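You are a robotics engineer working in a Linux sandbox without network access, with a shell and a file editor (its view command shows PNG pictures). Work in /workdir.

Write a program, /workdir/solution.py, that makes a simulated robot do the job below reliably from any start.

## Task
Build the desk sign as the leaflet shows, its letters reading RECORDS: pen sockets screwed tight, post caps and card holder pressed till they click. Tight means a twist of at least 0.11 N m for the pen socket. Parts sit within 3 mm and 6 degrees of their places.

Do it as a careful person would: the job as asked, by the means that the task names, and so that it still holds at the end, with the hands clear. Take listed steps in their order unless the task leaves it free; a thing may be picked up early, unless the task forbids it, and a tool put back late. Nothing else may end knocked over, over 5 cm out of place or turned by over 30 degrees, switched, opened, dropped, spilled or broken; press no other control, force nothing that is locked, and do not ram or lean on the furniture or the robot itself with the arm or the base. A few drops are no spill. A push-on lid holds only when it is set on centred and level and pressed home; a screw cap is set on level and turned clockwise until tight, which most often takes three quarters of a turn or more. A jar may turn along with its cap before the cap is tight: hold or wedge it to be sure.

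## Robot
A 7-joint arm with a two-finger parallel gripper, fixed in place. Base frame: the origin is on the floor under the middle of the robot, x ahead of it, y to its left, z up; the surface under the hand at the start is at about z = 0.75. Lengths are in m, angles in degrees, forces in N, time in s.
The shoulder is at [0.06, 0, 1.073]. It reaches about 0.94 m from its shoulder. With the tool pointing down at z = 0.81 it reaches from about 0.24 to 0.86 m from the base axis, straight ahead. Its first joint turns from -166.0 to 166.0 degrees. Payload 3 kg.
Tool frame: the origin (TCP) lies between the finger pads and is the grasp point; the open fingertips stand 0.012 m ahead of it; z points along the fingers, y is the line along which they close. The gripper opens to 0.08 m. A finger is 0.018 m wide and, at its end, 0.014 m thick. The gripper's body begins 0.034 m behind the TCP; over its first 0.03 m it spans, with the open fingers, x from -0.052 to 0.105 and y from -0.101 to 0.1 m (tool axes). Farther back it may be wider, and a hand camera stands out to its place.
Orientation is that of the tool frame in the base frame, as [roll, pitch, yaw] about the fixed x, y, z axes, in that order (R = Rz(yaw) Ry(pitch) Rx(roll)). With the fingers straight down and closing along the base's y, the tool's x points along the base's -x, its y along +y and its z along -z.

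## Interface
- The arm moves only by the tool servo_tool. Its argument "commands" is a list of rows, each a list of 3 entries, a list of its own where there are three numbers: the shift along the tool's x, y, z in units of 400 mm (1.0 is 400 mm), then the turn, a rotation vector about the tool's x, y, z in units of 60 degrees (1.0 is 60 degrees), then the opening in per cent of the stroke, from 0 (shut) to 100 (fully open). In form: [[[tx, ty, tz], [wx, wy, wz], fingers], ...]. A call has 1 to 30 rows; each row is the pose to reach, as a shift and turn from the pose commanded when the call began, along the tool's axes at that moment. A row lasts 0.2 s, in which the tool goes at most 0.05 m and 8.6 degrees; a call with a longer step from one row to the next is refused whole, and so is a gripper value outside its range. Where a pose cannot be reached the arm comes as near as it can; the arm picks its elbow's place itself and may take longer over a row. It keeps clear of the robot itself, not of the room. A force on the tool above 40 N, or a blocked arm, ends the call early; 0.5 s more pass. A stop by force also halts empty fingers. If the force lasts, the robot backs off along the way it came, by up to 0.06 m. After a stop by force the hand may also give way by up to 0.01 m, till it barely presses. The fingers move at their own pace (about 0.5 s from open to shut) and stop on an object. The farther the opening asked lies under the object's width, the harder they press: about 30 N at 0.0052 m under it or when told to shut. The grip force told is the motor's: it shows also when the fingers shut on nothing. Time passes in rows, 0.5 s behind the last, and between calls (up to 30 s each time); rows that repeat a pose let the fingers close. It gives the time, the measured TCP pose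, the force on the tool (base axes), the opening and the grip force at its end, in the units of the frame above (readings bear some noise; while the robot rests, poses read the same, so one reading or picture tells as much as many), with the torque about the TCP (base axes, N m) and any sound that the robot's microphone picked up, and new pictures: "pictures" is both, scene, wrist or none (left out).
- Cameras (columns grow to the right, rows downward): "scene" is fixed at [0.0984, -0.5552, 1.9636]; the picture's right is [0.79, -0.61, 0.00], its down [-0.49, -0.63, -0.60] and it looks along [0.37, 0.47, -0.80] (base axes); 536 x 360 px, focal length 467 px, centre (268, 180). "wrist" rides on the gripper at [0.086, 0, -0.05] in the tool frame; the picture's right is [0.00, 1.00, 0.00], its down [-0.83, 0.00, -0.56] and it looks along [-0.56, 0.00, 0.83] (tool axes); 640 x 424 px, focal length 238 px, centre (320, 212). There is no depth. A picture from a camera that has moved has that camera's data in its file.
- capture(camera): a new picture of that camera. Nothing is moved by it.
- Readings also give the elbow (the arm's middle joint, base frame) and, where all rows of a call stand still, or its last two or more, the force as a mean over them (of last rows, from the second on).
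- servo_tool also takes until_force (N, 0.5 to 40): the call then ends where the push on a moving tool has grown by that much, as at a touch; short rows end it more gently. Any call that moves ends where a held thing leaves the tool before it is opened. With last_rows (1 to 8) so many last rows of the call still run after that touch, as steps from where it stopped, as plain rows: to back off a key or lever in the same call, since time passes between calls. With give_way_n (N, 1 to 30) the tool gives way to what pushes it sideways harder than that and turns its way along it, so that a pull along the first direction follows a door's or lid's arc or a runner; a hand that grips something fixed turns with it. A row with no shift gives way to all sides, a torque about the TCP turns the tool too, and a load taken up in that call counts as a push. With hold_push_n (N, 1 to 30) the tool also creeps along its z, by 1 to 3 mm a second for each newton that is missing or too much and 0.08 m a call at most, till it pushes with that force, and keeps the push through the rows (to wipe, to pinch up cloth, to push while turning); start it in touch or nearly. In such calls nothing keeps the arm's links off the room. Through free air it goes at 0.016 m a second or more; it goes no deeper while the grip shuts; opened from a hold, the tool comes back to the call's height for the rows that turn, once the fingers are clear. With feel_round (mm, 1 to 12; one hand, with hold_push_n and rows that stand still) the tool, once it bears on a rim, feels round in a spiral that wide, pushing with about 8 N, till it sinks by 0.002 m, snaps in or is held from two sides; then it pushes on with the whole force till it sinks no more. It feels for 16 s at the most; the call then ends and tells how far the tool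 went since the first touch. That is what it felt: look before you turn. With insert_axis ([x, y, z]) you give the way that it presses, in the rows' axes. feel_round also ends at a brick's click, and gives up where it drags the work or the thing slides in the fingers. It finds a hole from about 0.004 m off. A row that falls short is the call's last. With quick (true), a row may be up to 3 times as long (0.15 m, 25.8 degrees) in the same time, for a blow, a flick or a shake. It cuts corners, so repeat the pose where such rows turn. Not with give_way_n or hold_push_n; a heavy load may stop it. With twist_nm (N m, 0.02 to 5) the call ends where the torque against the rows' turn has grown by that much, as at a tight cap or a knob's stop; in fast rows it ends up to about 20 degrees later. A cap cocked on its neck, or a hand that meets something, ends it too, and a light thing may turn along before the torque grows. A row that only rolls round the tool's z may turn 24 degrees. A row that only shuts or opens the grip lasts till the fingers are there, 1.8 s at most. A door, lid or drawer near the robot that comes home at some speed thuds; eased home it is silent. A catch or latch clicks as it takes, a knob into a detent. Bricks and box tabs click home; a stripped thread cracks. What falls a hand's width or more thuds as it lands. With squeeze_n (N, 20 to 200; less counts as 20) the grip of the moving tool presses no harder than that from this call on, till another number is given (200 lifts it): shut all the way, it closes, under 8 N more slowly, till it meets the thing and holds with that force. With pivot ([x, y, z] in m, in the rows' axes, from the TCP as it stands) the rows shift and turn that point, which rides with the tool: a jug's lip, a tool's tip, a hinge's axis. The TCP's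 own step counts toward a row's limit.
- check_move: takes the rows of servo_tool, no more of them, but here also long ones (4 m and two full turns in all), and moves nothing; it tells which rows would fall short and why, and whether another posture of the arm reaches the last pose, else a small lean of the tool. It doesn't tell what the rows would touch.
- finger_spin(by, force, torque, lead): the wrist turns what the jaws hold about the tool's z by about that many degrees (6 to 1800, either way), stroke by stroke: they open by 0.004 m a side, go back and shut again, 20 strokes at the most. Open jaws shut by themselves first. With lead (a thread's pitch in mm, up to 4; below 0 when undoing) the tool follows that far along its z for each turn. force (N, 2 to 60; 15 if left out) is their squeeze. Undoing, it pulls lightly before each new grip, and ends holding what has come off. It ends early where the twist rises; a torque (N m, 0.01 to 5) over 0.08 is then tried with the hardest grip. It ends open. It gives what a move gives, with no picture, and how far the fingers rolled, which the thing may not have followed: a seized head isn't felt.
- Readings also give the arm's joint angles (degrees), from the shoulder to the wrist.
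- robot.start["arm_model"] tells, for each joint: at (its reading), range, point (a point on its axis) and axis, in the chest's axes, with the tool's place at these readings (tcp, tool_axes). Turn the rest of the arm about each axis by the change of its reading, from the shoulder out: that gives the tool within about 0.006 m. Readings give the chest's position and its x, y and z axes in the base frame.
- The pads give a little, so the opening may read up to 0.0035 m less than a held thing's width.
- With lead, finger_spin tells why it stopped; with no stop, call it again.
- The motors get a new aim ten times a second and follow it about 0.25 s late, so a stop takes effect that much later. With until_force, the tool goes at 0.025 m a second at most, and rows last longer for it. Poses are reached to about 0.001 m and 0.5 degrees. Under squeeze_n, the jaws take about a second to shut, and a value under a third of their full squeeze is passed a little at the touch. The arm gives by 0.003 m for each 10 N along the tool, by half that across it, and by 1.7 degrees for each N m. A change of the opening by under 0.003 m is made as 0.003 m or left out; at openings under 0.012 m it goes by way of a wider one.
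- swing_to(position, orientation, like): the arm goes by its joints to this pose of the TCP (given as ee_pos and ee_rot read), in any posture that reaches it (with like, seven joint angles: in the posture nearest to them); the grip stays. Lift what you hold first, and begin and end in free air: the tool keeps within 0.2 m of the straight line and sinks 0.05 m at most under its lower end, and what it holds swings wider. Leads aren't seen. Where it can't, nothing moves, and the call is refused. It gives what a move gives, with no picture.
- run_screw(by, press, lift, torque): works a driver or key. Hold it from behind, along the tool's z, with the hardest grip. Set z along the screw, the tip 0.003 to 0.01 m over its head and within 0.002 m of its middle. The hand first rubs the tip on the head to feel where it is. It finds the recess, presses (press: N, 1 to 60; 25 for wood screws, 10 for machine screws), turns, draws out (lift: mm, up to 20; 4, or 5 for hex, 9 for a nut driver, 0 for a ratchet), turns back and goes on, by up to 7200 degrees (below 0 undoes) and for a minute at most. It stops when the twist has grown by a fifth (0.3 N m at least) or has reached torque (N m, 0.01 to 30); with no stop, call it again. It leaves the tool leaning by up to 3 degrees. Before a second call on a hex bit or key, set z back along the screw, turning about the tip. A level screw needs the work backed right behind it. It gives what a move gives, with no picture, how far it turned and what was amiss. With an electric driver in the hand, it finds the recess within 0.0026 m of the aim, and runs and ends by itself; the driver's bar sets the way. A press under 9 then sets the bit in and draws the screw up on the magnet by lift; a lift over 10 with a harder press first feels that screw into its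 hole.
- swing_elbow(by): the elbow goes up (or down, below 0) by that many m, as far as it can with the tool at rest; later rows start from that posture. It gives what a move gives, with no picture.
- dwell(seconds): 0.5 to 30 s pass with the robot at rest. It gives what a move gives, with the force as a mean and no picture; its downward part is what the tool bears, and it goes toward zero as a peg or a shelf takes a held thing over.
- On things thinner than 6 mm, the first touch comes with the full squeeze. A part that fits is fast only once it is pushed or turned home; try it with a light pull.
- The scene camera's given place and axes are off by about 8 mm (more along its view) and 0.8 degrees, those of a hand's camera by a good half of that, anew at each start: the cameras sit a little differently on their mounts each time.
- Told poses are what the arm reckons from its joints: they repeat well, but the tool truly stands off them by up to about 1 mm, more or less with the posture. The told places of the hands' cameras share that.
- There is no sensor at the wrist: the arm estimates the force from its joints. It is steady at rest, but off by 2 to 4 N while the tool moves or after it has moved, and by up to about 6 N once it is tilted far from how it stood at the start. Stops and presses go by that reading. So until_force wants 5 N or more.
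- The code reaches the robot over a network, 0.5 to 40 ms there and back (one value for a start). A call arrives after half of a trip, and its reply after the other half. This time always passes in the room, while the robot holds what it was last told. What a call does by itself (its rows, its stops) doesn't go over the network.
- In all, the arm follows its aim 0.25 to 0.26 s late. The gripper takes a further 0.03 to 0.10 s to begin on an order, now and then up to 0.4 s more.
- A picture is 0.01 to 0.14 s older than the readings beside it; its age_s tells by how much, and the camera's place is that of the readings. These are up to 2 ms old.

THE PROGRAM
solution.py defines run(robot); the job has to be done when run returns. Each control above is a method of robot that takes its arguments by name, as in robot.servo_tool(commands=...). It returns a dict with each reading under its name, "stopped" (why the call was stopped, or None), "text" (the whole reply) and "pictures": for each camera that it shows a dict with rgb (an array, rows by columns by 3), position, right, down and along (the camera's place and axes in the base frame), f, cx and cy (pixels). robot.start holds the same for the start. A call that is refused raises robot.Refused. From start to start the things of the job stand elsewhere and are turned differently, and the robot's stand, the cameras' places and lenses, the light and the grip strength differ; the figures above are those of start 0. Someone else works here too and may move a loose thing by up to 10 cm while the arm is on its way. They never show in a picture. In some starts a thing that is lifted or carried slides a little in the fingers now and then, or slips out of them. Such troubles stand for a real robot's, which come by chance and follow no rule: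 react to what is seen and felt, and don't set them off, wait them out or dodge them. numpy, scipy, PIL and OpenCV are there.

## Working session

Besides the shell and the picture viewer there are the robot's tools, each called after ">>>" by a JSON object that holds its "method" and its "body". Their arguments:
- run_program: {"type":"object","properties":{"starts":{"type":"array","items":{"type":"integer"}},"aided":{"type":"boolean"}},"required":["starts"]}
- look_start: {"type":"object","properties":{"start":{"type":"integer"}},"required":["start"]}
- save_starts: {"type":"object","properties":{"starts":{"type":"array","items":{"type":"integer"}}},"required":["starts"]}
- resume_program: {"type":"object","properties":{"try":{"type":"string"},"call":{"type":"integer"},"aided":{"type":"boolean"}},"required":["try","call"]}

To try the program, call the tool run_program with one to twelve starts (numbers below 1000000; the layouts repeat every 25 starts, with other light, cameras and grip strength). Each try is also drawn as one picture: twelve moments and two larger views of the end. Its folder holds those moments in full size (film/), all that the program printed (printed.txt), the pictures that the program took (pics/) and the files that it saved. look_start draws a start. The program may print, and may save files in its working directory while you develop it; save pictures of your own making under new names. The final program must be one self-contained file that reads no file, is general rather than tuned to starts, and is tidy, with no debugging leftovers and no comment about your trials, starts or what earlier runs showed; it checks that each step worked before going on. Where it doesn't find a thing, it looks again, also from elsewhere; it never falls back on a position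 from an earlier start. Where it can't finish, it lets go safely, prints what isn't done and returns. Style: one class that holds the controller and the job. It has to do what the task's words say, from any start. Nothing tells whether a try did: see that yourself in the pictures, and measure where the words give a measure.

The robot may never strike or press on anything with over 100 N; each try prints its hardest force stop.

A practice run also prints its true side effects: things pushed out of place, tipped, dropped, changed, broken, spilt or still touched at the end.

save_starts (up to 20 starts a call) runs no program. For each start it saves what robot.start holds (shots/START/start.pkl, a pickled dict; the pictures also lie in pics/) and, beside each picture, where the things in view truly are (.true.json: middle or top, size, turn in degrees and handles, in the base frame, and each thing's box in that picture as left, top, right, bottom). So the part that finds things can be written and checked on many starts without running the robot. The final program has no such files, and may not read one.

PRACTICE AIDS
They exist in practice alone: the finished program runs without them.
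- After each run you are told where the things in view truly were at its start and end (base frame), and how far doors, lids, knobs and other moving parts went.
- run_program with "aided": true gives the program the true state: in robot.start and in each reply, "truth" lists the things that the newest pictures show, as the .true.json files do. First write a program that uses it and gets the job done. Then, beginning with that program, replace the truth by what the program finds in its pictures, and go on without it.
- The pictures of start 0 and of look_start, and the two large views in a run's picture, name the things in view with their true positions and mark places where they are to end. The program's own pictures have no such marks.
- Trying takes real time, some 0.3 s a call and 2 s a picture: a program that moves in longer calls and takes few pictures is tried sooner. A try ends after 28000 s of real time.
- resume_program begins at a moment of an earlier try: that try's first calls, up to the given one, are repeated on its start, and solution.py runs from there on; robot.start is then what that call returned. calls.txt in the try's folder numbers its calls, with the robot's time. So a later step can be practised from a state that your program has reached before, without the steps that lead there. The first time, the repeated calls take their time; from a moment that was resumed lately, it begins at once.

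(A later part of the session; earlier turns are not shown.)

>>> {"method": "run_program", "body": {"starts": [0,1,2,3,4,5,6,7,8,9,10,11], "aided": true}}

```text
start 0: the program ran to its end; ended at 43 s after 35 calls; force stops 0; side effects: none; picture: runs/006_start0/film.png
truly, at the start (base frame, m): sign plinth middle [0.635, 0.06, 0.766], turned -90.0 degrees; letter block middle [0.565, 0.415, 0.78], turned -90.0 degrees; letter block middle [0.786, 0.411, 0.772], turned 80.0 degrees; letter block middle [0.565, 0.295, 0.78], turned -90.0 degrees; letter block middle [0.565, 0.475, 0.78], turned -90.0 degrees; letter block middle [0.63, 0.325, 0.78], turned -90.0 degrees; letter block middle [0.63, 0.445, 0.78], turned -90.0 degrees; letter block middle [0.416, 0.268, 0.772], turned -98.0 degrees; grooved post middle [0.698, 0.48, 0.802], turned -90.0 degrees; grooved post middle [0.698, 0.425, 0.802], turned -90.0 degrees; name plate middle [0.75, 0.385, 0.788], turned -90.0 degrees; red desk pen middle [0.734, -0.363, 0.834], turned -90.0 degrees; blue desk pen middle [0.735, -0.303, 0.834], turned -90.0 degrees; clip pot middle [0.642, -0.209, 0.781], turned -18.0 degrees; card pack middle [0.735, -0.2, 0.794], turned -90.0 degrees; violet inkpot middle [0.604, -0.275, 0.791], turned -15.0 degrees
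truly, at the end (base frame, m): sign plinth middle [0.635, 0.06, 0.766], turned -90.0 degrees; red desk pen middle [0.734, -0.363, 0.834], turned -90.0 degrees; blue desk pen middle [0.735, -0.303, 0.834], turned -90.0 degrees; clip pot middle [0.642, -0.209, 0.781], turned -18.0 degrees; card pack middle [0.735, -0.2, 0.794], turned -90.0 degrees; violet inkpot middle [0.604, -0.275, 0.791], turned -15.0 degrees; pen socket middle [0.84, -0.224, 0.761], turned 9.0 degrees; pen socket middle [0.815, -0.252, 0.761], turned 28.0 degrees; card holder middle [0.543, -0.344, 0.781], turned 5.0 degrees; fittings board middle [0.65, -0.265, 0.775], turned -90.0 degrees; sign leaflet middle [0.885, 0.057, 0.883], turned -90.0 degrees; document envelope middle [1.044, 0.016, 0.935], turned -88.0 degrees; dusting cloth middle [0.683, -0.568, 0.833], its own corners [[0.811, -0.552, 0.825], [0.8, -0.537, 0.83], [0.802, -0.534, 0.836], [0.801, -0.56, 0.841]], 27% lying open; sky-blue folder middle [0.789, -0.579, 0.818], turned -98.0 degrees; document envelope middle [1.068, 0.017, 0.93], turned -88.0 degrees; black-spined folder middle [0.766, -0.579, 0.804], turned -98.0 degrees
first 0.658942492144642 0.6970478199353094 [0.63939772 0.0541604  0.75      ] 0.28544187545776367
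NO WAY -13.825778872665431
NO WAY -26.44944056549192
NO WAY -16.12213805581834

start 1: the program ran to its end; ended at 42 s after 37 calls; force stops 0; side effects: none; picture: runs/006_start1/film.png
truly, at the start (base frame, m): sign plinth middle [0.585, 0.01, 0.766], turned -90.0 degrees; letter block middle [0.759, 0.263, 0.763], turned 0.0 degrees; letter block middle [0.58, 0.335, 0.78], turned -90.0 degrees; letter block middle [0.426, 0.234, 0.772], turned 160.0 degrees; letter block middle [0.515, 0.425, 0.78], turned -90.0 degrees; letter block middle [0.58, 0.275, 0.78], turned -90.0 degrees; letter block middle [0.741, 0.355, 0.772], turned -154.0 degrees; letter block middle [0.515, 0.305, 0.78], turned -90.0 degrees; grooved post middle [0.648, 0.43, 0.802], turned -90.0 degrees; grooved post middle [0.648, 0.375, 0.802], turned -90.0 degrees; name plate middle [0.7, 0.335, 0.788], turned -90.0 degrees; red desk pen middle [0.684, -0.413, 0.834], turned -90.0 degrees; blue desk pen middle [0.685, -0.353, 0.834], turned -90.0 degrees; clip pot middle [0.514, -0.189, 0.781], turned -147.0 degrees; card pack middle [0.685, -0.25, 0.794], turned -90.0 degrees; violet inkpot middle [0.563, -0.347, 0.791], turned -48.0 degrees
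truly, at the end (base frame, m): sign plinth middle [0.585, 0.01, 0.766], turned -90.0 degrees; letter block middle [0.759, 0.263, 0.763], turned 0.0 degrees; letter block middle [0.58, 0.335, 0.78], turned -90.0 degrees; letter block middle [0.426, 0.234, 0.772], turned 160.0 degrees; letter block middle [0.515, 0.425, 0.78], turned -90.0 degrees; letter block middle [0.58, 0.275, 0.78], turned -90.0 degrees; letter block middle [0.741, 0.355, 0.772], turned -154.0 degrees; letter block middle [0.515, 0.305, 0.78], turned -90.0 degrees; grooved post middle [0.648, 0.43, 0.802], turned -90.0 degrees; grooved post middle [0.648, 0.375, 0.802], turned -90.0 degrees; name plate middle [0.7, 0.335, 0.788], turned -90.0 degrees; red desk pen middle [0.684, -0.413, 0.834], turned -90.0 degrees; blue desk pen middle [0.685, -0.353, 0.834], turned -90.0 degrees; clip pot middle [0.514, -0.189, 0.781], turned -147.0 degrees; card pack middle [0.685, -0.25, 0.794], turned -90.0 degrees; violet inkpot middle [0.563, -0.347, 0.791], turned -48.0 degrees
first 0.6292502343504244 0.6103570848094606 [0.58614802 0.00828008 0.75      ] 0.2648184299468994
NO WAY -22.94130833915291
NO WAY -15.968410095195537

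start 2: the program ran to its end; ended at 41 s after 33 calls; force stops 0; side effects: none; picture: runs/006_start2/film.png
truly, at the start (base frame, m): sign plinth middle [0.644, -0.147, 0.766], turned -90.0 degrees; letter block middle [0.565, 0.215, 0.78], turned -90.0 degrees; letter block middle [0.63, 0.185, 0.78], turned -90.0 degrees; letter block middle [0.565, 0.095, 0.78], turned -90.0 degrees; letter block middle [0.565, 0.275, 0.78], turned -90.0 degrees; letter block middle [0.63, 0.125, 0.78], turned -90.0 degrees; letter block middle [0.63, 0.245, 0.78], turned -90.0 degrees; letter block middle [0.493, 0.136, 0.772], turned 44.0 degrees; grooved post middle [0.698, 0.28, 0.802], turned -90.0 degrees; grooved post middle [0.698, 0.225, 0.802], turned -90.0 degrees; name plate middle [0.75, 0.185, 0.788], turned -90.0 degrees; red desk pen middle [0.726, -0.561, 0.834], turned -87.0 degrees; blue desk pen middle [0.723, -0.501, 0.834], turned -87.0 degrees; clip pot middle [0.589, -0.552, 0.781], turned -159.0 degrees; card pack middle [0.717, -0.398, 0.794], turned -87.0 degrees; violet inkpot middle [0.551, -0.433, 0.791], turned 130.0 degrees
truly, at the end (base frame, m): sign plinth middle [0.644, -0.147, 0.766], turned -90.0 degrees; letter block middle [0.565, 0.215, 0.78], turned -90.0 degrees; letter block middle [0.63, 0.185, 0.78], turned -90.0 degrees; letter block middle [0.565, 0.095, 0.78], turned -90.0 degrees; letter block middle [0.63, 0.125, 0.78], turned -90.0 degrees; letter block middle [0.493, 0.136, 0.772], turned 44.0 degrees; name plate middle [0.75, 0.185, 0.788], turned -90.0 degrees; red desk pen middle [0.726, -0.561, 0.834], turned -87.0 degrees; blue desk pen middle [0.723, -0.501, 0.834], turned -87.0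 degrees; clip pot middle [0.589, -0.552, 0.781], turned -159.0 degrees; card pack middle [0.717, -0.398, 0.794], turned -87.0 degrees; violet inkpot middle [0.551, -0.433, 0.791], turned 130.0 degrees; post cap middle [0.696, 0.185, 0.771], turned 66.0 degrees; pen socket middle [0.68, -0.479, 0.775], turned 65.0 degrees; pen socket middle [0.805, -0.459, 0.761], turned -66.0 degrees; card holder middle [0.62, -0.363, 0.781], turned -164.0 degrees
first 0.6321734994236008 0.7439529064623583 [ 0.6426635  -0.14700604  0.75      ] 0.259873628616333
NO WAY -10.007967022170298
OFF time_s: 38.5
ee_pos: [0.5613, -0.3475, 0.9689]
ee_rot: [-179.6, -10.0, -179.7]
ft_force: [0.0, -1.4, 1.9]
torque: [0.22, 0.02, -0.1]
finger_gap: 0.08
finger_force: 0.0
joint angles: [-19.5, 21.6, -15.2, 104.1, -0.5, 63.0, -34.1]
elbow: [0.232, -0.0841, 1.3369]
joints allow a turn about the tool's z of: [180.0, -180.0]
chest position: [-0.0, -0.0001, 1.0731]
chest axes: [[1.0, 0.0, 0.0], [0.0, 1.0, 0.0], [0.0, 0.0, 1.0]]
NO WAY -24.37507493321633
NO WAY 0.2345101337549842
NO WAY -16.644906390166526

start 3: the program ran to its end; ended at 47 s after 37 calls; force stops 0; side effects: none; picture: runs/006_start3/film.png
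truly, at the start (base frame, m): sign plinth middle [0.585, -0.04, 0.766], turned -90.0 degrees; letter block middle [0.515, 0.315, 0.78], turned -90.0 degrees; letter block middle [0.58, 0.285, 0.78], turned -90.0 degrees; letter block middle [0.515, 0.195, 0.78], turned -90.0 degrees; letter block middle [0.515, 0.375, 0.78], turned -90.0 degrees; letter block middle [0.58, 0.225, 0.78], turned -90.0 degrees; letter block middle [0.743, 0.242, 0.772], turned 99.0 degrees; letter block middle [0.414, 0.253, 0.772], turned -159.0 degrees; grooved post middle [0.648, 0.38, 0.802], turned -90.0 degrees; grooved post middle [0.648, 0.325, 0.802], turned -90.0 degrees; name plate middle [0.7, 0.285, 0.788], turned -90.0 degrees; red desk pen middle [0.684, -0.463, 0.834], turned -90.0 degrees; blue desk pen middle [0.685, -0.403, 0.834], turned -90.0 degrees; clip pot middle [0.525, -0.46, 0.781], turned -90.0 degrees; card pack middle [0.685, -0.3, 0.794], turned -90.0 degrees; violet inkpot middle [0.499, -0.389, 0.791], turned -161.0 degrees
truly, at the end (base frame, m): sign plinth middle [0.585, -0.04, 0.766], turned -90.0 degrees; letter block middle [0.515, 0.315, 0.78], turned -90.0 degrees; letter block middle [0.58, 0.285, 0.78], turned -90.0 degrees; letter block middle [0.515, 0.195, 0.78], turned -90.0 degrees; letter block middle [0.515, 0.375, 0.78], turned -90.0 degrees; letter block middle [0.58, 0.225, 0.78], turned -90.0 degrees; letter block middle [0.743, 0.242, 0.772], turned 99.0 degrees; letter block middle [0.414, 0.253, 0.772], turned -159.0 degrees; grooved post middle [0.648, 0.38, 0.802], turned -90.0 degrees; grooved post middle [0.648, 0.325, 0.802], turned -90.0 degrees; name plate middle [0.7, 0.285, 0.788], turned -90.0 degrees; red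 desk pen middle [0.684, -0.463, 0.834], turned -90.0 degrees; blue desk pen middle [0.685, -0.403, 0.834], turned -90.0 degrees; clip pot middle [0.525, -0.46, 0.781], turned -90.0 degrees; card pack middle [0.685, -0.3, 0.794], turned -90.0 degrees; violet inkpot middle [0.499, -0.389, 0.791], turned -161.0 degrees
first 0.65514040353832 0.8003309927333938 [ 0.58577172 -0.0422933   0.75      ] 0.2649538516998291
NO WAY -15.469839483413693
NO WAY -8.527767630428563

start 4: the program ran to its end; ended at 42 s after 37 calls; force stops 0; side effects: none; picture: runs/006_start4/film.png
truly, at the start (base frame, m): sign plinth middle [0.585, 0.01, 0.766], turned -90.0 degrees; letter block middle [0.733, 0.29, 0.772], turned -140.0 degrees; letter block middle [0.581, 0.339, 0.78], turned -102.0 degrees; letter block middle [0.498, 0.265, 0.78], turned -102.0 degrees; letter block middle [0.536, 0.441, 0.78], turned -102.0 degrees; letter block middle [0.568, 0.28, 0.78], turned -102.0 degrees; letter block middle [0.593, 0.398, 0.78], turned -102.0 degrees; letter block middle [0.511, 0.323, 0.78], turned -102.0 degrees; grooved post middle [0.667, 0.418, 0.802], turned -102.0 degrees; grooved post middle [0.655, 0.364, 0.802], turned -102.0 degrees; name plate middle [0.698, 0.314, 0.788], turned -102.0 degrees; red desk pen middle [0.679, -0.409, 0.834], turned -92.0 degrees; blue desk pen middle [0.682, -0.349, 0.834], turned -92.0 degrees; clip pot middle [0.587, -0.401, 0.781], turned -67.0 degrees; card pack middle [0.686, -0.247, 0.794], turned -92.0 degrees; violet inkpot middle [0.489, -0.342, 0.791], turned 118.0 degrees
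truly, at the end (base frame, m): sign plinth middle [0.585, 0.01, 0.766], turned -90.0 degrees; letter block middle [0.733, 0.29, 0.772], turned -140.0 degrees; letter block middle [0.581, 0.339, 0.78], turned -102.0 degrees; letter block middle [0.498, 0.265, 0.78], turned -102.0 degrees; letter block middle [0.536, 0.441, 0.78], turned -102.0 degrees; letter block middle [0.568, 0.28, 0.78], turned -102.0 degrees; letter block middle [0.593, 0.398, 0.78], turned -102.0 degrees; letter block middle [0.511, 0.323, 0.78], turned -102.0 degrees; grooved post middle [0.667, 0.418, 0.802], turned -102.0 degrees; grooved post middle [0.655, 0.364, 0.802], turned -102.0 degrees; name plate middle [0.698, 0.314, 0.788], turned -102.0 degrees; red desk pen middle [0.679, -0.409, 0.834], turned -92.0 degrees; blue desk pen middle [0.682, -0.349, 0.834], turned -92.0 degrees; clip pot middle [0.587, -0.401, 0.781], turned -67.0 degrees; card pack middle [0.686, -0.247, 0.794], turned -92.0 degrees; violet inkpot middle [0.489, -0.342, 0.791], turned 118.0 degrees
first 0.5704469959730443 0.5700316951571298 [0.58440376 0.01209265 0.75      ] 0.2647116184234619
NO WAY -27.307135121715135
NO WAY -11.45728367706171

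start 5: the program ran to its end; ended at 39 s after 33 calls; force stops 0; side effects: none; picture: runs/006_start5/film.png
truly, at the start (base frame, m): sign plinth middle [0.685, -0.04, 0.766], turned -90.0 degrees; letter block middle [0.615, 0.315, 0.78], turned -90.0 degrees; letter block middle [0.835, 0.281, 0.772], turned -91.0 degrees; letter block middle [0.615, 0.195, 0.78], turned -90.0 degrees; letter block middle [0.615, 0.375, 0.78], turned -90.0 degrees; letter block middle [0.68, 0.225, 0.78], turned -90.0 degrees; letter block middle [0.68, 0.345, 0.78], turned -90.0 degrees; letter block middle [0.508, 0.185, 0.772], turned -53.0 degrees; grooved post middle [0.748, 0.38, 0.802], turned -90.0 degrees; grooved post middle [0.748, 0.325, 0.802], turned -90.0 degrees; name plate middle [0.8, 0.285, 0.788], turned -90.0 degrees; red desk pen middle [0.784, -0.463, 0.834], turned -90.0 degrees; blue desk pen middle [0.785, -0.403, 0.834], turned -90.0 degrees; clip pot middle [0.625, -0.46, 0.781], turned -90.0 degrees; card pack middle [0.785, -0.3, 0.794], turned -90.0 degrees; violet inkpot middle [0.589, -0.411, 0.791], turned 73.0 degrees
truly, at the end (base frame, m): sign plinth middle [0.685, -0.04, 0.766], turned -90.0 degrees; letter block middle [0.615, 0.315, 0.78], turned -90.0 degrees; letter block middle [0.835, 0.281, 0.772], turned -91.0 degrees; letter block middle [0.615, 0.195, 0.78], turned -90.0 degrees; letter block middle [0.615, 0.375, 0.78], turned -90.0 degrees; letter block middle [0.68, 0.225, 0.78], turned -90.0 degrees; letter block middle [0.68, 0.345, 0.78], turned -90.0 degrees; letter block middle [0.508, 0.185, 0.772], turned -53.0 degrees; grooved post middle [0.748, 0.38, 0.802], turned -90.0 degrees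; grooved post middle [0.748, 0.325, 0.802], turned -90.0 degrees; name plate middle [0.8, 0.285, 0.788], turned -90.0 degrees; red desk pen middle [0.784, -0.463, 0.834], turned -90.0 degrees; blue desk pen middle [0.785, -0.403, 0.834], turned -90.0 degrees; clip pot middle [0.625, -0.46, 0.781], turned -90.0 degrees; card pack middle [0.785, -0.3, 0.794], turned -90.0 degrees; violet inkpot middle [0.589, -0.411, 0.791], turned 73.0 degrees
first 0.6143024306311937 0.743088704869593 [ 0.68362502 -0.04754342  0.75      ] 0.2912874221801758
NO WAY -3.971473084657301
NO WAY -24.81370509585434
NO WAY -17.341960958444943
NO WAY -25.1

start 6: the program ran to its end; ended at 41 s after 37 calls; force stops 0; side effects: none; picture: runs/006_start6/film.png
truly, at the start (base frame, m): sign plinth middle [0.585, 0.06, 0.766], turned -90.0 degrees; letter block middle [0.515, 0.415, 0.78], turned -90.0 degrees; letter block middle [0.747, 0.391, 0.772], turned 88.0 degrees; letter block middle [0.515, 0.295, 0.78], turned -90.0 degrees; letter block middle [0.515, 0.475, 0.78], turned -90.0 degrees; letter block middle [0.749, 0.471, 0.772], turned 163.0 degrees; letter block middle [0.734, 0.324, 0.772], turned 178.0 degrees; letter block middle [0.357, 0.296, 0.772], turned 155.0 degrees; grooved post middle [0.648, 0.48, 0.802], turned -90.0 degrees; grooved post middle [0.648, 0.425, 0.802], turned -90.0 degrees; name plate middle [0.7, 0.385, 0.788], turned -90.0 degrees; red desk pen middle [0.665, -0.368, 0.834], turned -91.0 degrees; blue desk pen middle [0.667, -0.308, 0.834], turned -91.0 degrees; clip pot middle [0.576, -0.232, 0.781], turned -146.0 degrees; card pack middle [0.669, -0.205, 0.794], turned -91.0 degrees; violet inkpot middle [0.52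, -0.117, 0.783], turned 65.0 degrees
truly, at the end (base frame, m): sign plinth middle [0.585, 0.06, 0.766], turned -90.0 degrees; letter block middle [0.515, 0.415, 0.78], turned -90.0 degrees; letter block middle [0.515, 0.295, 0.78], turned -90.0 degrees; letter block middle [0.734, 0.324, 0.772], turned 178.0 degrees; letter block middle [0.357, 0.296, 0.772], turned 155.0 degrees; name plate middle [0.7, 0.385, 0.788], turned -90.0 degrees; red desk pen middle [0.665, -0.368, 0.834], turned -91.0 degrees; blue desk pen middle [0.667, -0.308, 0.834], turned -91.0 degrees; clip pot middle [0.576, -0.232, 0.781], turned -146.0 degrees; card pack middle [0.669, -0.205, 0.794], turned -91.0 degrees; violet inkpot middle [0.52, -0.117, 0.783], turned 65.0 degrees; post cap middle [0.633, 0.273, 0.771], turned -121.0 degrees; pen socket middle [0.763, -0.362, 0.761], turned -113.0 degrees; pen socket middle [0.778, -0.23, 0.761], turned -151.0 degrees; card holder middle [0.486, -0.22, 0.781], turned -71.0 degrees; fittings board middle [0.583, -0.268, 0.775], turned -91.0 degrees
first 0.5173801986900901 0.5213625180067097 [0.58781099 0.0717969  0.75      ] 0.23682141304016113
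NO WAY -17.299999999999997
NO WAY -25.787017237887564

start 7: the program ran to its end; ended at 43 s after 37 calls; force stops 0; side effects: none; picture: runs/006_start7/film.png
truly, at the start (base frame, m): sign plinth middle [0.585, 0.01, 0.766], turned -90.0 degrees; letter block middle [0.515, 0.365, 0.78], turned -90.0 degrees; letter block middle [0.58, 0.335, 0.78], turned -90.0 degrees; letter block middle [0.444, 0.287, 0.772], turned 11.0 degrees; letter block middle [0.515, 0.425, 0.78], turned -90.0 degrees; letter block middle [0.58, 0.275, 0.78], turned -90.0 degrees; letter block middle [0.58, 0.395, 0.78], turned -90.0 degrees; letter block middle [0.515, 0.305, 0.78], turned -90.0 degrees; grooved post middle [0.648, 0.43, 0.802], turned -90.0 degrees; grooved post middle [0.648, 0.375, 0.802], turned -90.0 degrees; name plate middle [0.7, 0.335, 0.788], turned -90.0 degrees; red desk pen middle [0.684, -0.413, 0.834], turned -90.0 degrees; blue desk pen middle [0.685, -0.353, 0.834], turned -90.0 degrees; clip pot middle [0.587, -0.41, 0.781], turned -51.0 degrees; card pack middle [0.685, -0.25, 0.794], turned -90.0 degrees; violet inkpot middle [0.542, -0.314, 0.791], turned 106.0 degrees
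truly, at the end (base frame, m): sign plinth middle [0.585, 0.01, 0.766], turned -90.0 degrees; letter block middle [0.515, 0.365, 0.78], turned -90.0 degrees; letter block middle [0.58, 0.335, 0.78], turned -90.0 degrees; letter block middle [0.444, 0.287, 0.772], turned 11.0 degrees; letter block middle [0.515, 0.425, 0.78], turned -90.0 degrees; letter block middle [0.58, 0.275, 0.78], turned -90.0 degrees; letter block middle [0.58, 0.395, 0.78], turned -90.0 degrees; letter block middle [0.515, 0.305, 0.78], turned -90.0 degrees; grooved post middle [0.648, 0.43, 0.802], turned -90.0 degrees; grooved post middle [0.648, 0.375, 0.802], turned -90.0 degrees; name plate middle [0.7, 0.335, 0.788], turned -90.0 degrees; red desk pen middle [0.684, -0.413, 0.834], turned -90.0 degrees; blue desk pen middle [0.685, -0.353, 0.834], turned -90.0 degrees; clip pot middle [0.587, -0.41, 0.781], turned -51.0 degrees; card pack middle [0.685, -0.25, 0.794], turned -90.0 degrees; violet inkpot middle [0.542, -0.314, 0.791], turned 106.0 degrees
first 0.6576517417575705 0.7332864037730045 [0.58994067 0.01302616 0.75      ] 0.24664998054504395
NO WAY -25.3590564867242
NO WAY -10.447264736174759

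start 8: the program ran to its end; ended at 43 s after 35 calls; force stops 0; side effects: none; picture: runs/006_start8/film.png
truly, at the start (base frame, m): sign plinth middle [0.583, -0.093, 0.766], turned -90.0 degrees; letter block middle [0.515, 0.265, 0.78], turned -90.0 degrees; letter block middle [0.744, 0.172, 0.772], turned 172.0 degrees; letter block middle [0.372, 0.136, 0.772], turned 109.0 degrees; letter block middle [0.515, 0.325, 0.78], turned -90.0 degrees; letter block middle [0.778, 0.261, 0.763], turned 18.0 degrees; letter block middle [0.58, 0.295, 0.78], turned -90.0 degrees; letter block middle [0.515, 0.205, 0.78], turned -90.0 degrees; grooved post middle [0.648, 0.33, 0.802], turned -90.0 degrees; grooved post middle [0.648, 0.275, 0.802], turned -90.0 degrees; name plate middle [0.7, 0.235, 0.788], turned -90.0 degrees; red desk pen middle [0.684, -0.513, 0.834], turned -90.0 degrees; blue desk pen middle [0.685, -0.453, 0.834], turned -90.0 degrees; clip pot middle [0.525, -0.51, 0.781], turned -90.0 degrees; card pack middle [0.685, -0.35, 0.794], turned -90.0 degrees; violet inkpot middle [0.487, -0.288, 0.791], turned 94.0 degrees
truly, at the end (base frame, m): sign plinth middle [0.583, -0.093, 0.766], turned -90.0 degrees; letter block middle [0.515, 0.265, 0.78], turned -90.0 degrees; letter block middle [0.744, 0.172, 0.772], turned 172.0 degrees; letter block middle [0.372, 0.136, 0.772], turned 109.0 degrees; letter block middle [0.515, 0.325, 0.78], turned -90.0 degrees; letter block middle [0.778, 0.261, 0.763], turned 18.0 degrees; letter block middle [0.58, 0.295, 0.78], turned -90.0 degrees; letter block middle [0.515, 0.205, 0.78], turned -90.0 degrees; grooved post middle [0.648, 0.33, 0.802], turned -90.0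 degrees; grooved post middle [0.648, 0.275, 0.802], turned -90.0 degrees; name plate middle [0.7, 0.235, 0.788], turned -90.0 degrees; red desk pen middle [0.684, -0.513, 0.834], turned -90.0 degrees; blue desk pen middle [0.685, -0.453, 0.834], turned -90.0 degrees; clip pot middle [0.525, -0.51, 0.781], turned -90.0 degrees; card pack middle [0.685, -0.35, 0.794], turned -90.0 degrees; violet inkpot middle [0.487, -0.288, 0.791], turned 94.0 degrees
first 0.6837803162028249 0.7680012043564117 [ 0.58539773 -0.09183344  0.75      ] 0.2887105941772461
NO WAY -14.24334203373305
NO WAY -1.947129517341608
NO WAY -22.34741690842445

start 9: the program ran to its end; ended at 45 s after 37 calls; force stops 0; side effects: none; picture: runs/006_start9/film.png
truly, at the start (base frame, m): sign plinth middle [0.585, 0.01, 0.766], turned -90.0 degrees; letter block middle [0.515, 0.365, 0.78], turned -90.0 degrees; letter block middle [0.58, 0.335, 0.78], turned -90.0 degrees; letter block middle [0.515, 0.245, 0.78], turned -90.0 degrees; letter block middle [0.515, 0.425, 0.78], turned -90.0 degrees; letter block middle [0.764, 0.254, 0.758], turned 75.0 degrees; letter block middle [0.58, 0.395, 0.78], turned -90.0 degrees; letter block middle [0.441, 0.307, 0.772], turned 62.0 degrees; grooved post middle [0.648, 0.43, 0.802], turned -90.0 degrees; grooved post middle [0.648, 0.375, 0.802], turned -90.0 degrees; name plate middle [0.7, 0.335, 0.788], turned -90.0 degrees; red desk pen middle [0.684, -0.413, 0.834], turned -90.0 degrees; blue desk pen middle [0.685, -0.353, 0.834], turned -90.0 degrees; clip pot middle [0.544, -0.385, 0.781], turned 47.0 degrees; card pack middle [0.685, -0.25, 0.794], turned -90.0 degrees; violet inkpot middle [0.595, -0.202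, 0.791], turned -92.0 degrees
truly, at the end (base frame, m): sign plinth middle [0.585, 0.01, 0.766], turned -90.0 degrees; letter block middle [0.515, 0.365, 0.78], turned -90.0 degrees; letter block middle [0.58, 0.335, 0.78], turned -90.0 degrees; letter block middle [0.515, 0.245, 0.78], turned -90.0 degrees; letter block middle [0.515, 0.425, 0.78], turned -90.0 degrees; letter block middle [0.764, 0.254, 0.758], turned 75.0 degrees; letter block middle [0.58, 0.395, 0.78], turned -90.0 degrees; letter block middle [0.441, 0.307, 0.772], turned 62.0 degrees; grooved post middle [0.648, 0.43, 0.802], turned -90.0 degrees; grooved post middle [0.648, 0.375, 0.802], turned -90.0 degrees; name plate middle [0.7, 0.335, 0.788], turned -90.0 degrees; red desk pen middle [0.684, -0.413, 0.834], turned -90.0 degrees; blue desk pen middle [0.685, -0.353, 0.834], turned -90.0 degrees; clip pot middle [0.544, -0.385, 0.781], turned 47.0 degrees; card pack middle [0.685, -0.25, 0.794], turned -90.0 degrees; violet inkpot middle [0.595, -0.202, 0.791], turned -92.0 degrees
first 0.6185704096532832 0.5679248813187923 [0.58528539 0.01653991 0.75      ] 0.3150913715362549
NO WAY -21.496852471485482
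NO WAY -11.1555289108939

start 10: the program ran to its end; ended at 40 s after 33 calls; force stops 0; side effects: none; picture: runs/006_start10/film.png
truly, at the start (base frame, m): sign plinth middle [0.635, -0.14, 0.766], turned -90.0 degrees; letter block middle [0.565, 0.215, 0.78], turned -90.0 degrees; letter block middle [0.63, 0.185, 0.78], turned -90.0 degrees; letter block middle [0.516, 0.127, 0.772], turned 102.0 degrees; letter block middle [0.789, 0.277, 0.772], turned -133.0 degrees; letter block middle [0.63, 0.125, 0.78], turned -90.0 degrees; letter block middle [0.789, 0.204, 0.772], turned 30.0 degrees; letter block middle [0.368, 0.106, 0.772], turned 65.0 degrees; grooved post middle [0.698, 0.28, 0.802], turned -90.0 degrees; grooved post middle [0.698, 0.225, 0.802], turned -90.0 degrees; name plate middle [0.75, 0.185, 0.788], turned -90.0 degrees; red desk pen middle [0.734, -0.563, 0.834], turned -90.0 degrees; blue desk pen middle [0.735, -0.503, 0.834], turned -90.0 degrees; clip pot middle [0.575, -0.56, 0.781], turned -90.0 degrees; card pack middle [0.735, -0.4, 0.794], turned -90.0 degrees; violet inkpot middle [0.633, -0.551, 0.791], turned -168.0 degrees
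truly, at the end (base frame, m): sign plinth middle [0.635, -0.14, 0.766], turned -90.0 degrees; letter block middle [0.516, 0.127, 0.772], turned 102.0 degrees; letter block middle [0.789, 0.277, 0.772], turned -133.0 degrees; letter block middle [0.789, 0.204, 0.772], turned 30.0 degrees; letter block middle [0.368, 0.106, 0.772], turned 65.0 degrees; grooved post middle [0.698, 0.28, 0.802], turned -90.0 degrees; grooved post middle [0.698, 0.225, 0.802], turned -90.0 degrees; name plate middle [0.75, 0.185, 0.788], turned -90.0 degrees; red desk pen middle [0.734, -0.563, 0.834], turned -90.0 degrees; blue desk pen middle [0.735, -0.503, 0.834], turned -90.0 degrees; clip pot middle [0.575, -0.56, 0.781], turned -90.0 degrees; card pack middle [0.735, -0.4, 0.794], turned -90.0 degrees; violet inkpot middle [0.633, -0.551, 0.791], turned -168.0 degrees; pen socket middle [0.827, -0.391, 0.761], turned -59.0 degrees; card holder middle [0.606, -0.345, 0.781], turned 139.0 degrees; fittings board middle [0.65, -0.465, 0.775], turned -90.0 degrees
first 0.6349691388185178 0.8033306149942506 [ 0.642745   -0.14572271  0.75      ] 0.2524423599243164
NO WAY -24.66151892766403
NO WAY -25.770094645569625
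NO WAY 1.4727932668330368
NO WAY -17.974633429319788

start 11: the program ran to its end; ended at 44 s after 37 calls; force stops 0; side effects: none; picture: runs/006_start11/film.png
truly, at the start (base frame, m): sign plinth middle [0.585, 0.01, 0.766], turned -90.0 degrees; letter block middle [0.515, 0.365, 0.78], turned -90.0 degrees; letter block middle [0.738, 0.272, 0.772], turned -63.0 degrees; letter block middle [0.395, 0.237, 0.772], turned 99.0 degrees; letter block middle [0.746, 0.372, 0.772], turned -2.0 degrees; letter block middle [0.58, 0.275, 0.78], turned -90.0 degrees; letter block middle [0.58, 0.395, 0.78], turned -90.0 degrees; letter block middle [0.439, 0.298, 0.772], turned -119.0 degrees; grooved post middle [0.648, 0.43, 0.802], turned -90.0 degrees; grooved post middle [0.648, 0.375, 0.802], turned -90.0 degrees; name plate middle [0.7, 0.335, 0.788], turned -90.0 degrees; red desk pen middle [0.684, -0.413, 0.834], turned -90.0 degrees; blue desk pen middle [0.685, -0.353, 0.834], turned -90.0 degrees; clip pot middle [0.484, -0.389, 0.781], turned 61.0 degrees; card pack middle [0.685, -0.25, 0.794], turned -90.0 degrees; violet inkpot middle [0.499, -0.305, 0.791], turned 136.0 degrees
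truly, at the end (base frame, m): sign plinth middle [0.585, 0.01, 0.766], turned -90.0 degrees; letter block middle [0.515, 0.365, 0.78], turned -90.0 degrees; letter block middle [0.738, 0.272, 0.772], turned -63.0 degrees; letter block middle [0.395, 0.237, 0.772], turned 99.0 degrees; letter block middle [0.746, 0.372, 0.772], turned -2.0 degrees; letter block middle [0.58, 0.275, 0.78], turned -90.0 degrees; letter block middle [0.58, 0.395, 0.78], turned -90.0 degrees; letter block middle [0.439, 0.298, 0.772], turned -119.0 degrees; grooved post middle [0.648, 0.43, 0.802], turned -90.0 degrees; grooved post middle [0.648, 0.375, 0.802], turned -90.0 degrees; name plate middle [0.7, 0.335, 0.788], turned -90.0 degrees; red desk pen middle [0.684, -0.413, 0.834], turned -90.0 degrees; blue desk pen middle [0.685, -0.353, 0.834], turned -90.0 degrees; clip pot middle [0.484, -0.389, 0.781], turned 61.0 degrees; card pack middle [0.685, -0.25, 0.794], turned -90.0 degrees; violet inkpot middle [0.499, -0.305, 0.791], turned 136.0 degrees
first 0.6945334055540736 0.7681948347866309 [0.58387162 0.00404388 0.75      ] 0.2786102294921875
NO WAY -21.665321878286385
NO WAY -15.727187334427718
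```

```bash
cd /workdir; ls; ls runs; wc -l src/*.py dev/*.py; ls runs/006_start0 | head; du -sh runs
```

```text
dev
pics
runs
shots
solution.py
src
start0
v
003_start0
004_start0
005_start0
006_start0
006_start1
006_start10
006_start11
006_start2
006_start3
006_start4
006_start5
006_start6
006_start7
006_start8
006_start9
   85 src/a_geom.py
  141 src/b_shapes.py
   13 src/c_parts.py
  163 src/d_vision.py
  117 src/e_arm.py
   44 dev/ba.py
   42 dev/base.py
   32 dev/coarse.py
   18 dev/d2.py
   54 dev/dims.py
   14 dev/handview.py
   29 dev/iktest.py
   26 dev/meas.py
   17 dev/mont.py
   61 dev/survey_job.py
  856 total
calls.txt
film
film.png
pics
printed.txt
shots.pkl
solution.py
339M	runs
```

```bash
cd /workdir; cat src/a_geom.py src/b_shapes.py src/c_parts.py
```

```text
"""Builds the desk sign with one arm and the camera on its hand.

Every part is found by fitting its outline to wrist pictures, taken by a grip that is
checked against a model of the desk, stood up first if it lies, and set into the plinth.
Lengths are in m and angles in degrees; poses are 4 x 4 matrices in the base frame.
"""
import itertools
from types import SimpleNamespace as Record

import cv2
import numpy as np
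from scipy.spatial.transform import Rotation

MM = 0.001
UP = np.array([0.0, 0.0, 1.0])


# ---------------------------------------------------------------- poses

def pose(p=(0, 0, 0), R=None):
    T = np.eye(4)
    T[:3, 3] = p
    if R is not None:
        T[:3, :3] = R
    return T


def turn(axis, angle):
    """The pose that turns by angle about 'x', 'y' or 'z'."""
    i, j = {'x': (1, 2), 'y': (2, 0), 'z': (0, 1)}[axis]
    T = np.eye(4)
    T[i, i] = T[j, j] = np.cos(np.radians(angle))
    T[j, i] = np.sin(np.radians(angle))
    T[i, j] = -T[j, i]
    return T


def at(x=0.0, y=0.0, z=0.0, yaw=0.0):
    """A level pose, its place given in mm."""
    return pose(np.array([x, y, z]) * MM) @ turn('z', yaw)


def inverse(T):
    return pose(-T[:3, :3].T @ T[:3, 3], T[:3, :3].T)


def place(T, points):
    return np.asarray(points) @ T[:3, :3].T + T[:3, 3]


def shifted(T, by):
    return pose(T[:3, 3] + by, T[:3, :3])


def nudged(T, twist, centre):
    """T after a shift twist[:3] and a turn twist[3:] (radians) about centre."""
    R = Rotation.from_rotvec(twist[3:]).as_matrix()
    return pose(centre + twist[:3] - R @ centre, R) @ T


def turn_between(A, B):
    """The rotation vector (base axes, degrees) that takes the axes of A to those of B."""
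    return Rotation.from_matrix(B[:3, :3] @ A[:3, :3].T).as_rotvec(degrees=True)


def heading(v):
    return np.degrees(np.arctan2(v[1], v[0]))


def wrap(angle):
    return (angle + 180.0) % 360.0 - 180.0


def norm(v):
    return np.linalg.norm(v, axis=-1)


def unit(v):
    return v / np.maximum(norm(v), 1e-12)[..., None]


def hand(p, yaw, tilt=0.0):
    """Fingers down with the camera looking along yaw; tilt swings the fingers that way."""
    return pose(p) @ turn('z', yaw) @ turn('y', 180.0 - tilt)


# ---------------------------------------------------------------- shapes
# A shape is a set of edge points (for pictures) and of boxes (for hiding and for clearance).
# An edge row holds: point, direction, the two faces' normals, the least and the most of those
# faces that look at the camera while the edge shows, and the side on which it is brighter.

SHARP, OUTLINE, HOLLOW = (1, 2), (1, 1), (2, 2)


def edge_rows(a, b, first, second, rule, bright=(0, 0, 0), step=2.0):
    a, b = np.array(a, float), np.array(b, float)
    length = norm(b - a)
    count = max(1, int((length - 1.0) / step))
    share = 0.5 + (np.arange(count) - (count - 1) / 2) * step / length
    rest = np.r_[(b - a) / length, first, second, rule, bright]
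    return np.c_[(a + share[:, None] * (b - a)) * MM, np.tile(rest, (count, 1))]


def sides(outline):
    """For an anticlockwise outline: each side's ends, its normal and that of the side before."""
    outline = np.array(outline, float)
    run = unit(np.roll(outline, -1, 0) - outline)
    out = np.c_[run[:, 1], -run[:, 0], np.zeros(len(run))]
    return zip(outline, np.roll(outline, -1, 0), out, np.roll(out, 1, 0))


def rectangle(w, d, x=0.0, y=0.0):
    return [(x + i * w / 2, y + j * d / 2) for i, j in ((-1, -1), (1, -1), (1, 1), (-1, 1))]


def circle(d, x=0.0, y=0.0):
    a = np.arange(32) * np.pi / 16
    return np.c_[x + d / 2 * np.cos(a), y + d / 2 * np.sin(a)]


def prism(outline, low, high, step=2.0):
    upright = OUTLINE if len(outline) > 16 else SHARP
    return np.vstack([rows for a, b, out, before in sides(outline) for rows in (
        edge_rows([*a, high], [*b, high], out, UP, SHARP, step=step),
        edge_rows([*a, low], [*b, low], out, -UP, SHARP, step=step),
        edge_rows([*a, low], [*a, high], out, before, upright, step=step))])


def mouth(outline, z, facing=UP):
    """The rim of a hole."""
    return np.vstack([edge_rows([*a, z], [*b, z], facing, facing, HOLLOW)
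                      for a, b, _, _ in sides(outline)])


def recess(outline, floor, rim):
    """The border of a recess's pale floor, as it shows from above."""
    return np.vstack([rows for a, b, out, _ in sides(outline) for rows in (
        edge_rows([*a, floor], [*b, floor], -out, UP, HOLLOW, -out, 2.5),
        edge_rows([*a, rim], [*b, rim], -out, UP, OUTLINE, -out, 2.5))])


def moved_edges(T, rows):
    rows = rows.copy()
    rows[:, :3] = place(T, rows[:, :3])
    for k in (3, 6, 9, 14):
        rows[:, k:k + 3] = rows[:, k:k + 3] @ T[:3, :3].T
    return rows


def box(x, y, z, frame=np.eye(4)):
    """A box between the given bounds (mm): its pose, with the half sizes in the last row."""
    bounds = np.array([x, y, z], float) * MM
    B = frame @ pose(bounds.mean(1))
    B[3, :3] = np.ptp(bounds, axis=1) / 2
    return B[None]


def block(w, d, low, high, frame=np.eye(4)):
    return box((-w / 2, w / 2), (-d / 2, d / 2), (low, high), frame)


def drum(d, low, high, frame=np.eye(4)):
    return np.vstack([block(0.94 * d, 0.46 * d, low, high, frame @ turn('z', a))
                      for a in (0, 45, 90, 135)])


def moved_boxes(T, boxes):
    """The boxes as they stand for a pose T, or for each of a stack of poses."""
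    out = T[..., None, :, :3] @ boxes[:, :3]
    out[..., :3, 3] += T[..., None, :3, 3]
    out[..., 3, :] = boxes[:, 3]
    return out


def corners(boxes):
    signs = np.array(list(itertools.product((-1, 1), repeat=3)))
    offsets = np.einsum('bij,bkj->bki', boxes[:, :3, :3], signs * boxes[:, None, 3, :3])
    return (boxes[:, None, :3, 3] + offsets).reshape(-1, 3)


def hidden(eye, points, boxes, grow=0.0):
    """Which points some box hides from the eye."""
    if not len(boxes) or not len(points):
        return np.zeros(len(points), bool)
    middle = points.mean(0)
    sight = middle - eye
    rel = boxes[:, :3, 3] - eye
    off = rel - np.clip(rel @ sight / (sight @ sight), 0, 1)[:, None] * sight
    boxes = boxes[norm(off) < norm(boxes[:, 3, :3]) + norm(points - middle).max() + abs(grow)]
    R, half = boxes[:, :3, :3], boxes[:, None, 3, :3] + grow
    start = np.einsum('bi,bij->bj', eye - boxes[:, :3, 3], R)[:, None]
    run = (points - eye) @ R + 1e-12
    a, b = (-half - start) / run, (half - start) / run
    enter, leave = np.minimum(a, b).max(-1), np.maximum(a, b).min(-1)
    return ((enter < leave) & (enter < 1) & (leave > 0)).any(0)


def box_gaps(A, B):
    """How far apart two equally long lists of boxes are at least, pair by pair."""
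    a, b = A[:, :3, :3].swapaxes(1, 2), B[:, :3, :3].swapaxes(1, 2)
    across = np.cross(a[:, :, None], b[:, None]).reshape(-1, 9, 3)
    across = np.where(norm(across)[..., None] > 1e-3, unit(across), a[:, :1])
    axes = np.concatenate([a, b, across], 1)
    apart = np.abs(axes @ (B[:, :3, 3] - A[:, :3, 3])[..., None])
    for S in (A, B):
        apart = apart - np.abs(axes @ S[:, :3, :3]) @ S[:, 3, :3, None]
    return apart[..., 0].max(1)


def point_gaps(points, boxes):
    """The distance from each point to each box."""
    local = np.tensordot(points, boxes[:, :3, :3], (-1, 1))
    local = local - np.einsum('bi,bij->bj', boxes[:, :3, 3], boxes[:, :3, :3])
    return norm(np.maximum(np.abs(local) - boxes[:, 3, :3], 0))


def clearance(movers, boxes, enough):
    """For each set of moving boxes, its least gap to the fixed boxes, up to enough."""
    gaps = np.full(len(movers), float(enough))
    rough = point_gaps(movers[..., :3, 3], boxes) - norm(movers[..., 3, :3])[..., None]
    which, own, other = np.nonzero(rough < enough)
    for k in range(0, len(which), 20000):
        some = slice(k, k + 20000)
        np.minimum.at(gaps, which[some], box_gaps(movers[which[some], own[some]], boxes[other[some]]))
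    return gaps


# ---------------------------------------------------------------- the things
NO_BOXES = np.zeros((0, 4, 4))
def make_shape(edges, boxes, hides_itself=False, **more):
    boxes = np.vstack(boxes)
    ends = corners(boxes)
    return Record(edges=np.vstack(edges), boxes=boxes, hides_itself=hides_itself, centre=(ends.min(0) + ends.max(0)) / 2, **more)

PLINTH = make_shape(
    [recess(rectangle(27.4, 17.4, 40 * k, -61.3), 14.5, 22) for k in range(-3, 4)]
    + [recess(circle(37.4, -125, -7), 16, 22), recess(rectangle(52, 31.5, -51, -7), 16, 22), recess(rectangle(32.3, 25.3, 21, -7), 16, 22)],
    [block(320, 160, 0, 22)])
DESK = 0.75
```

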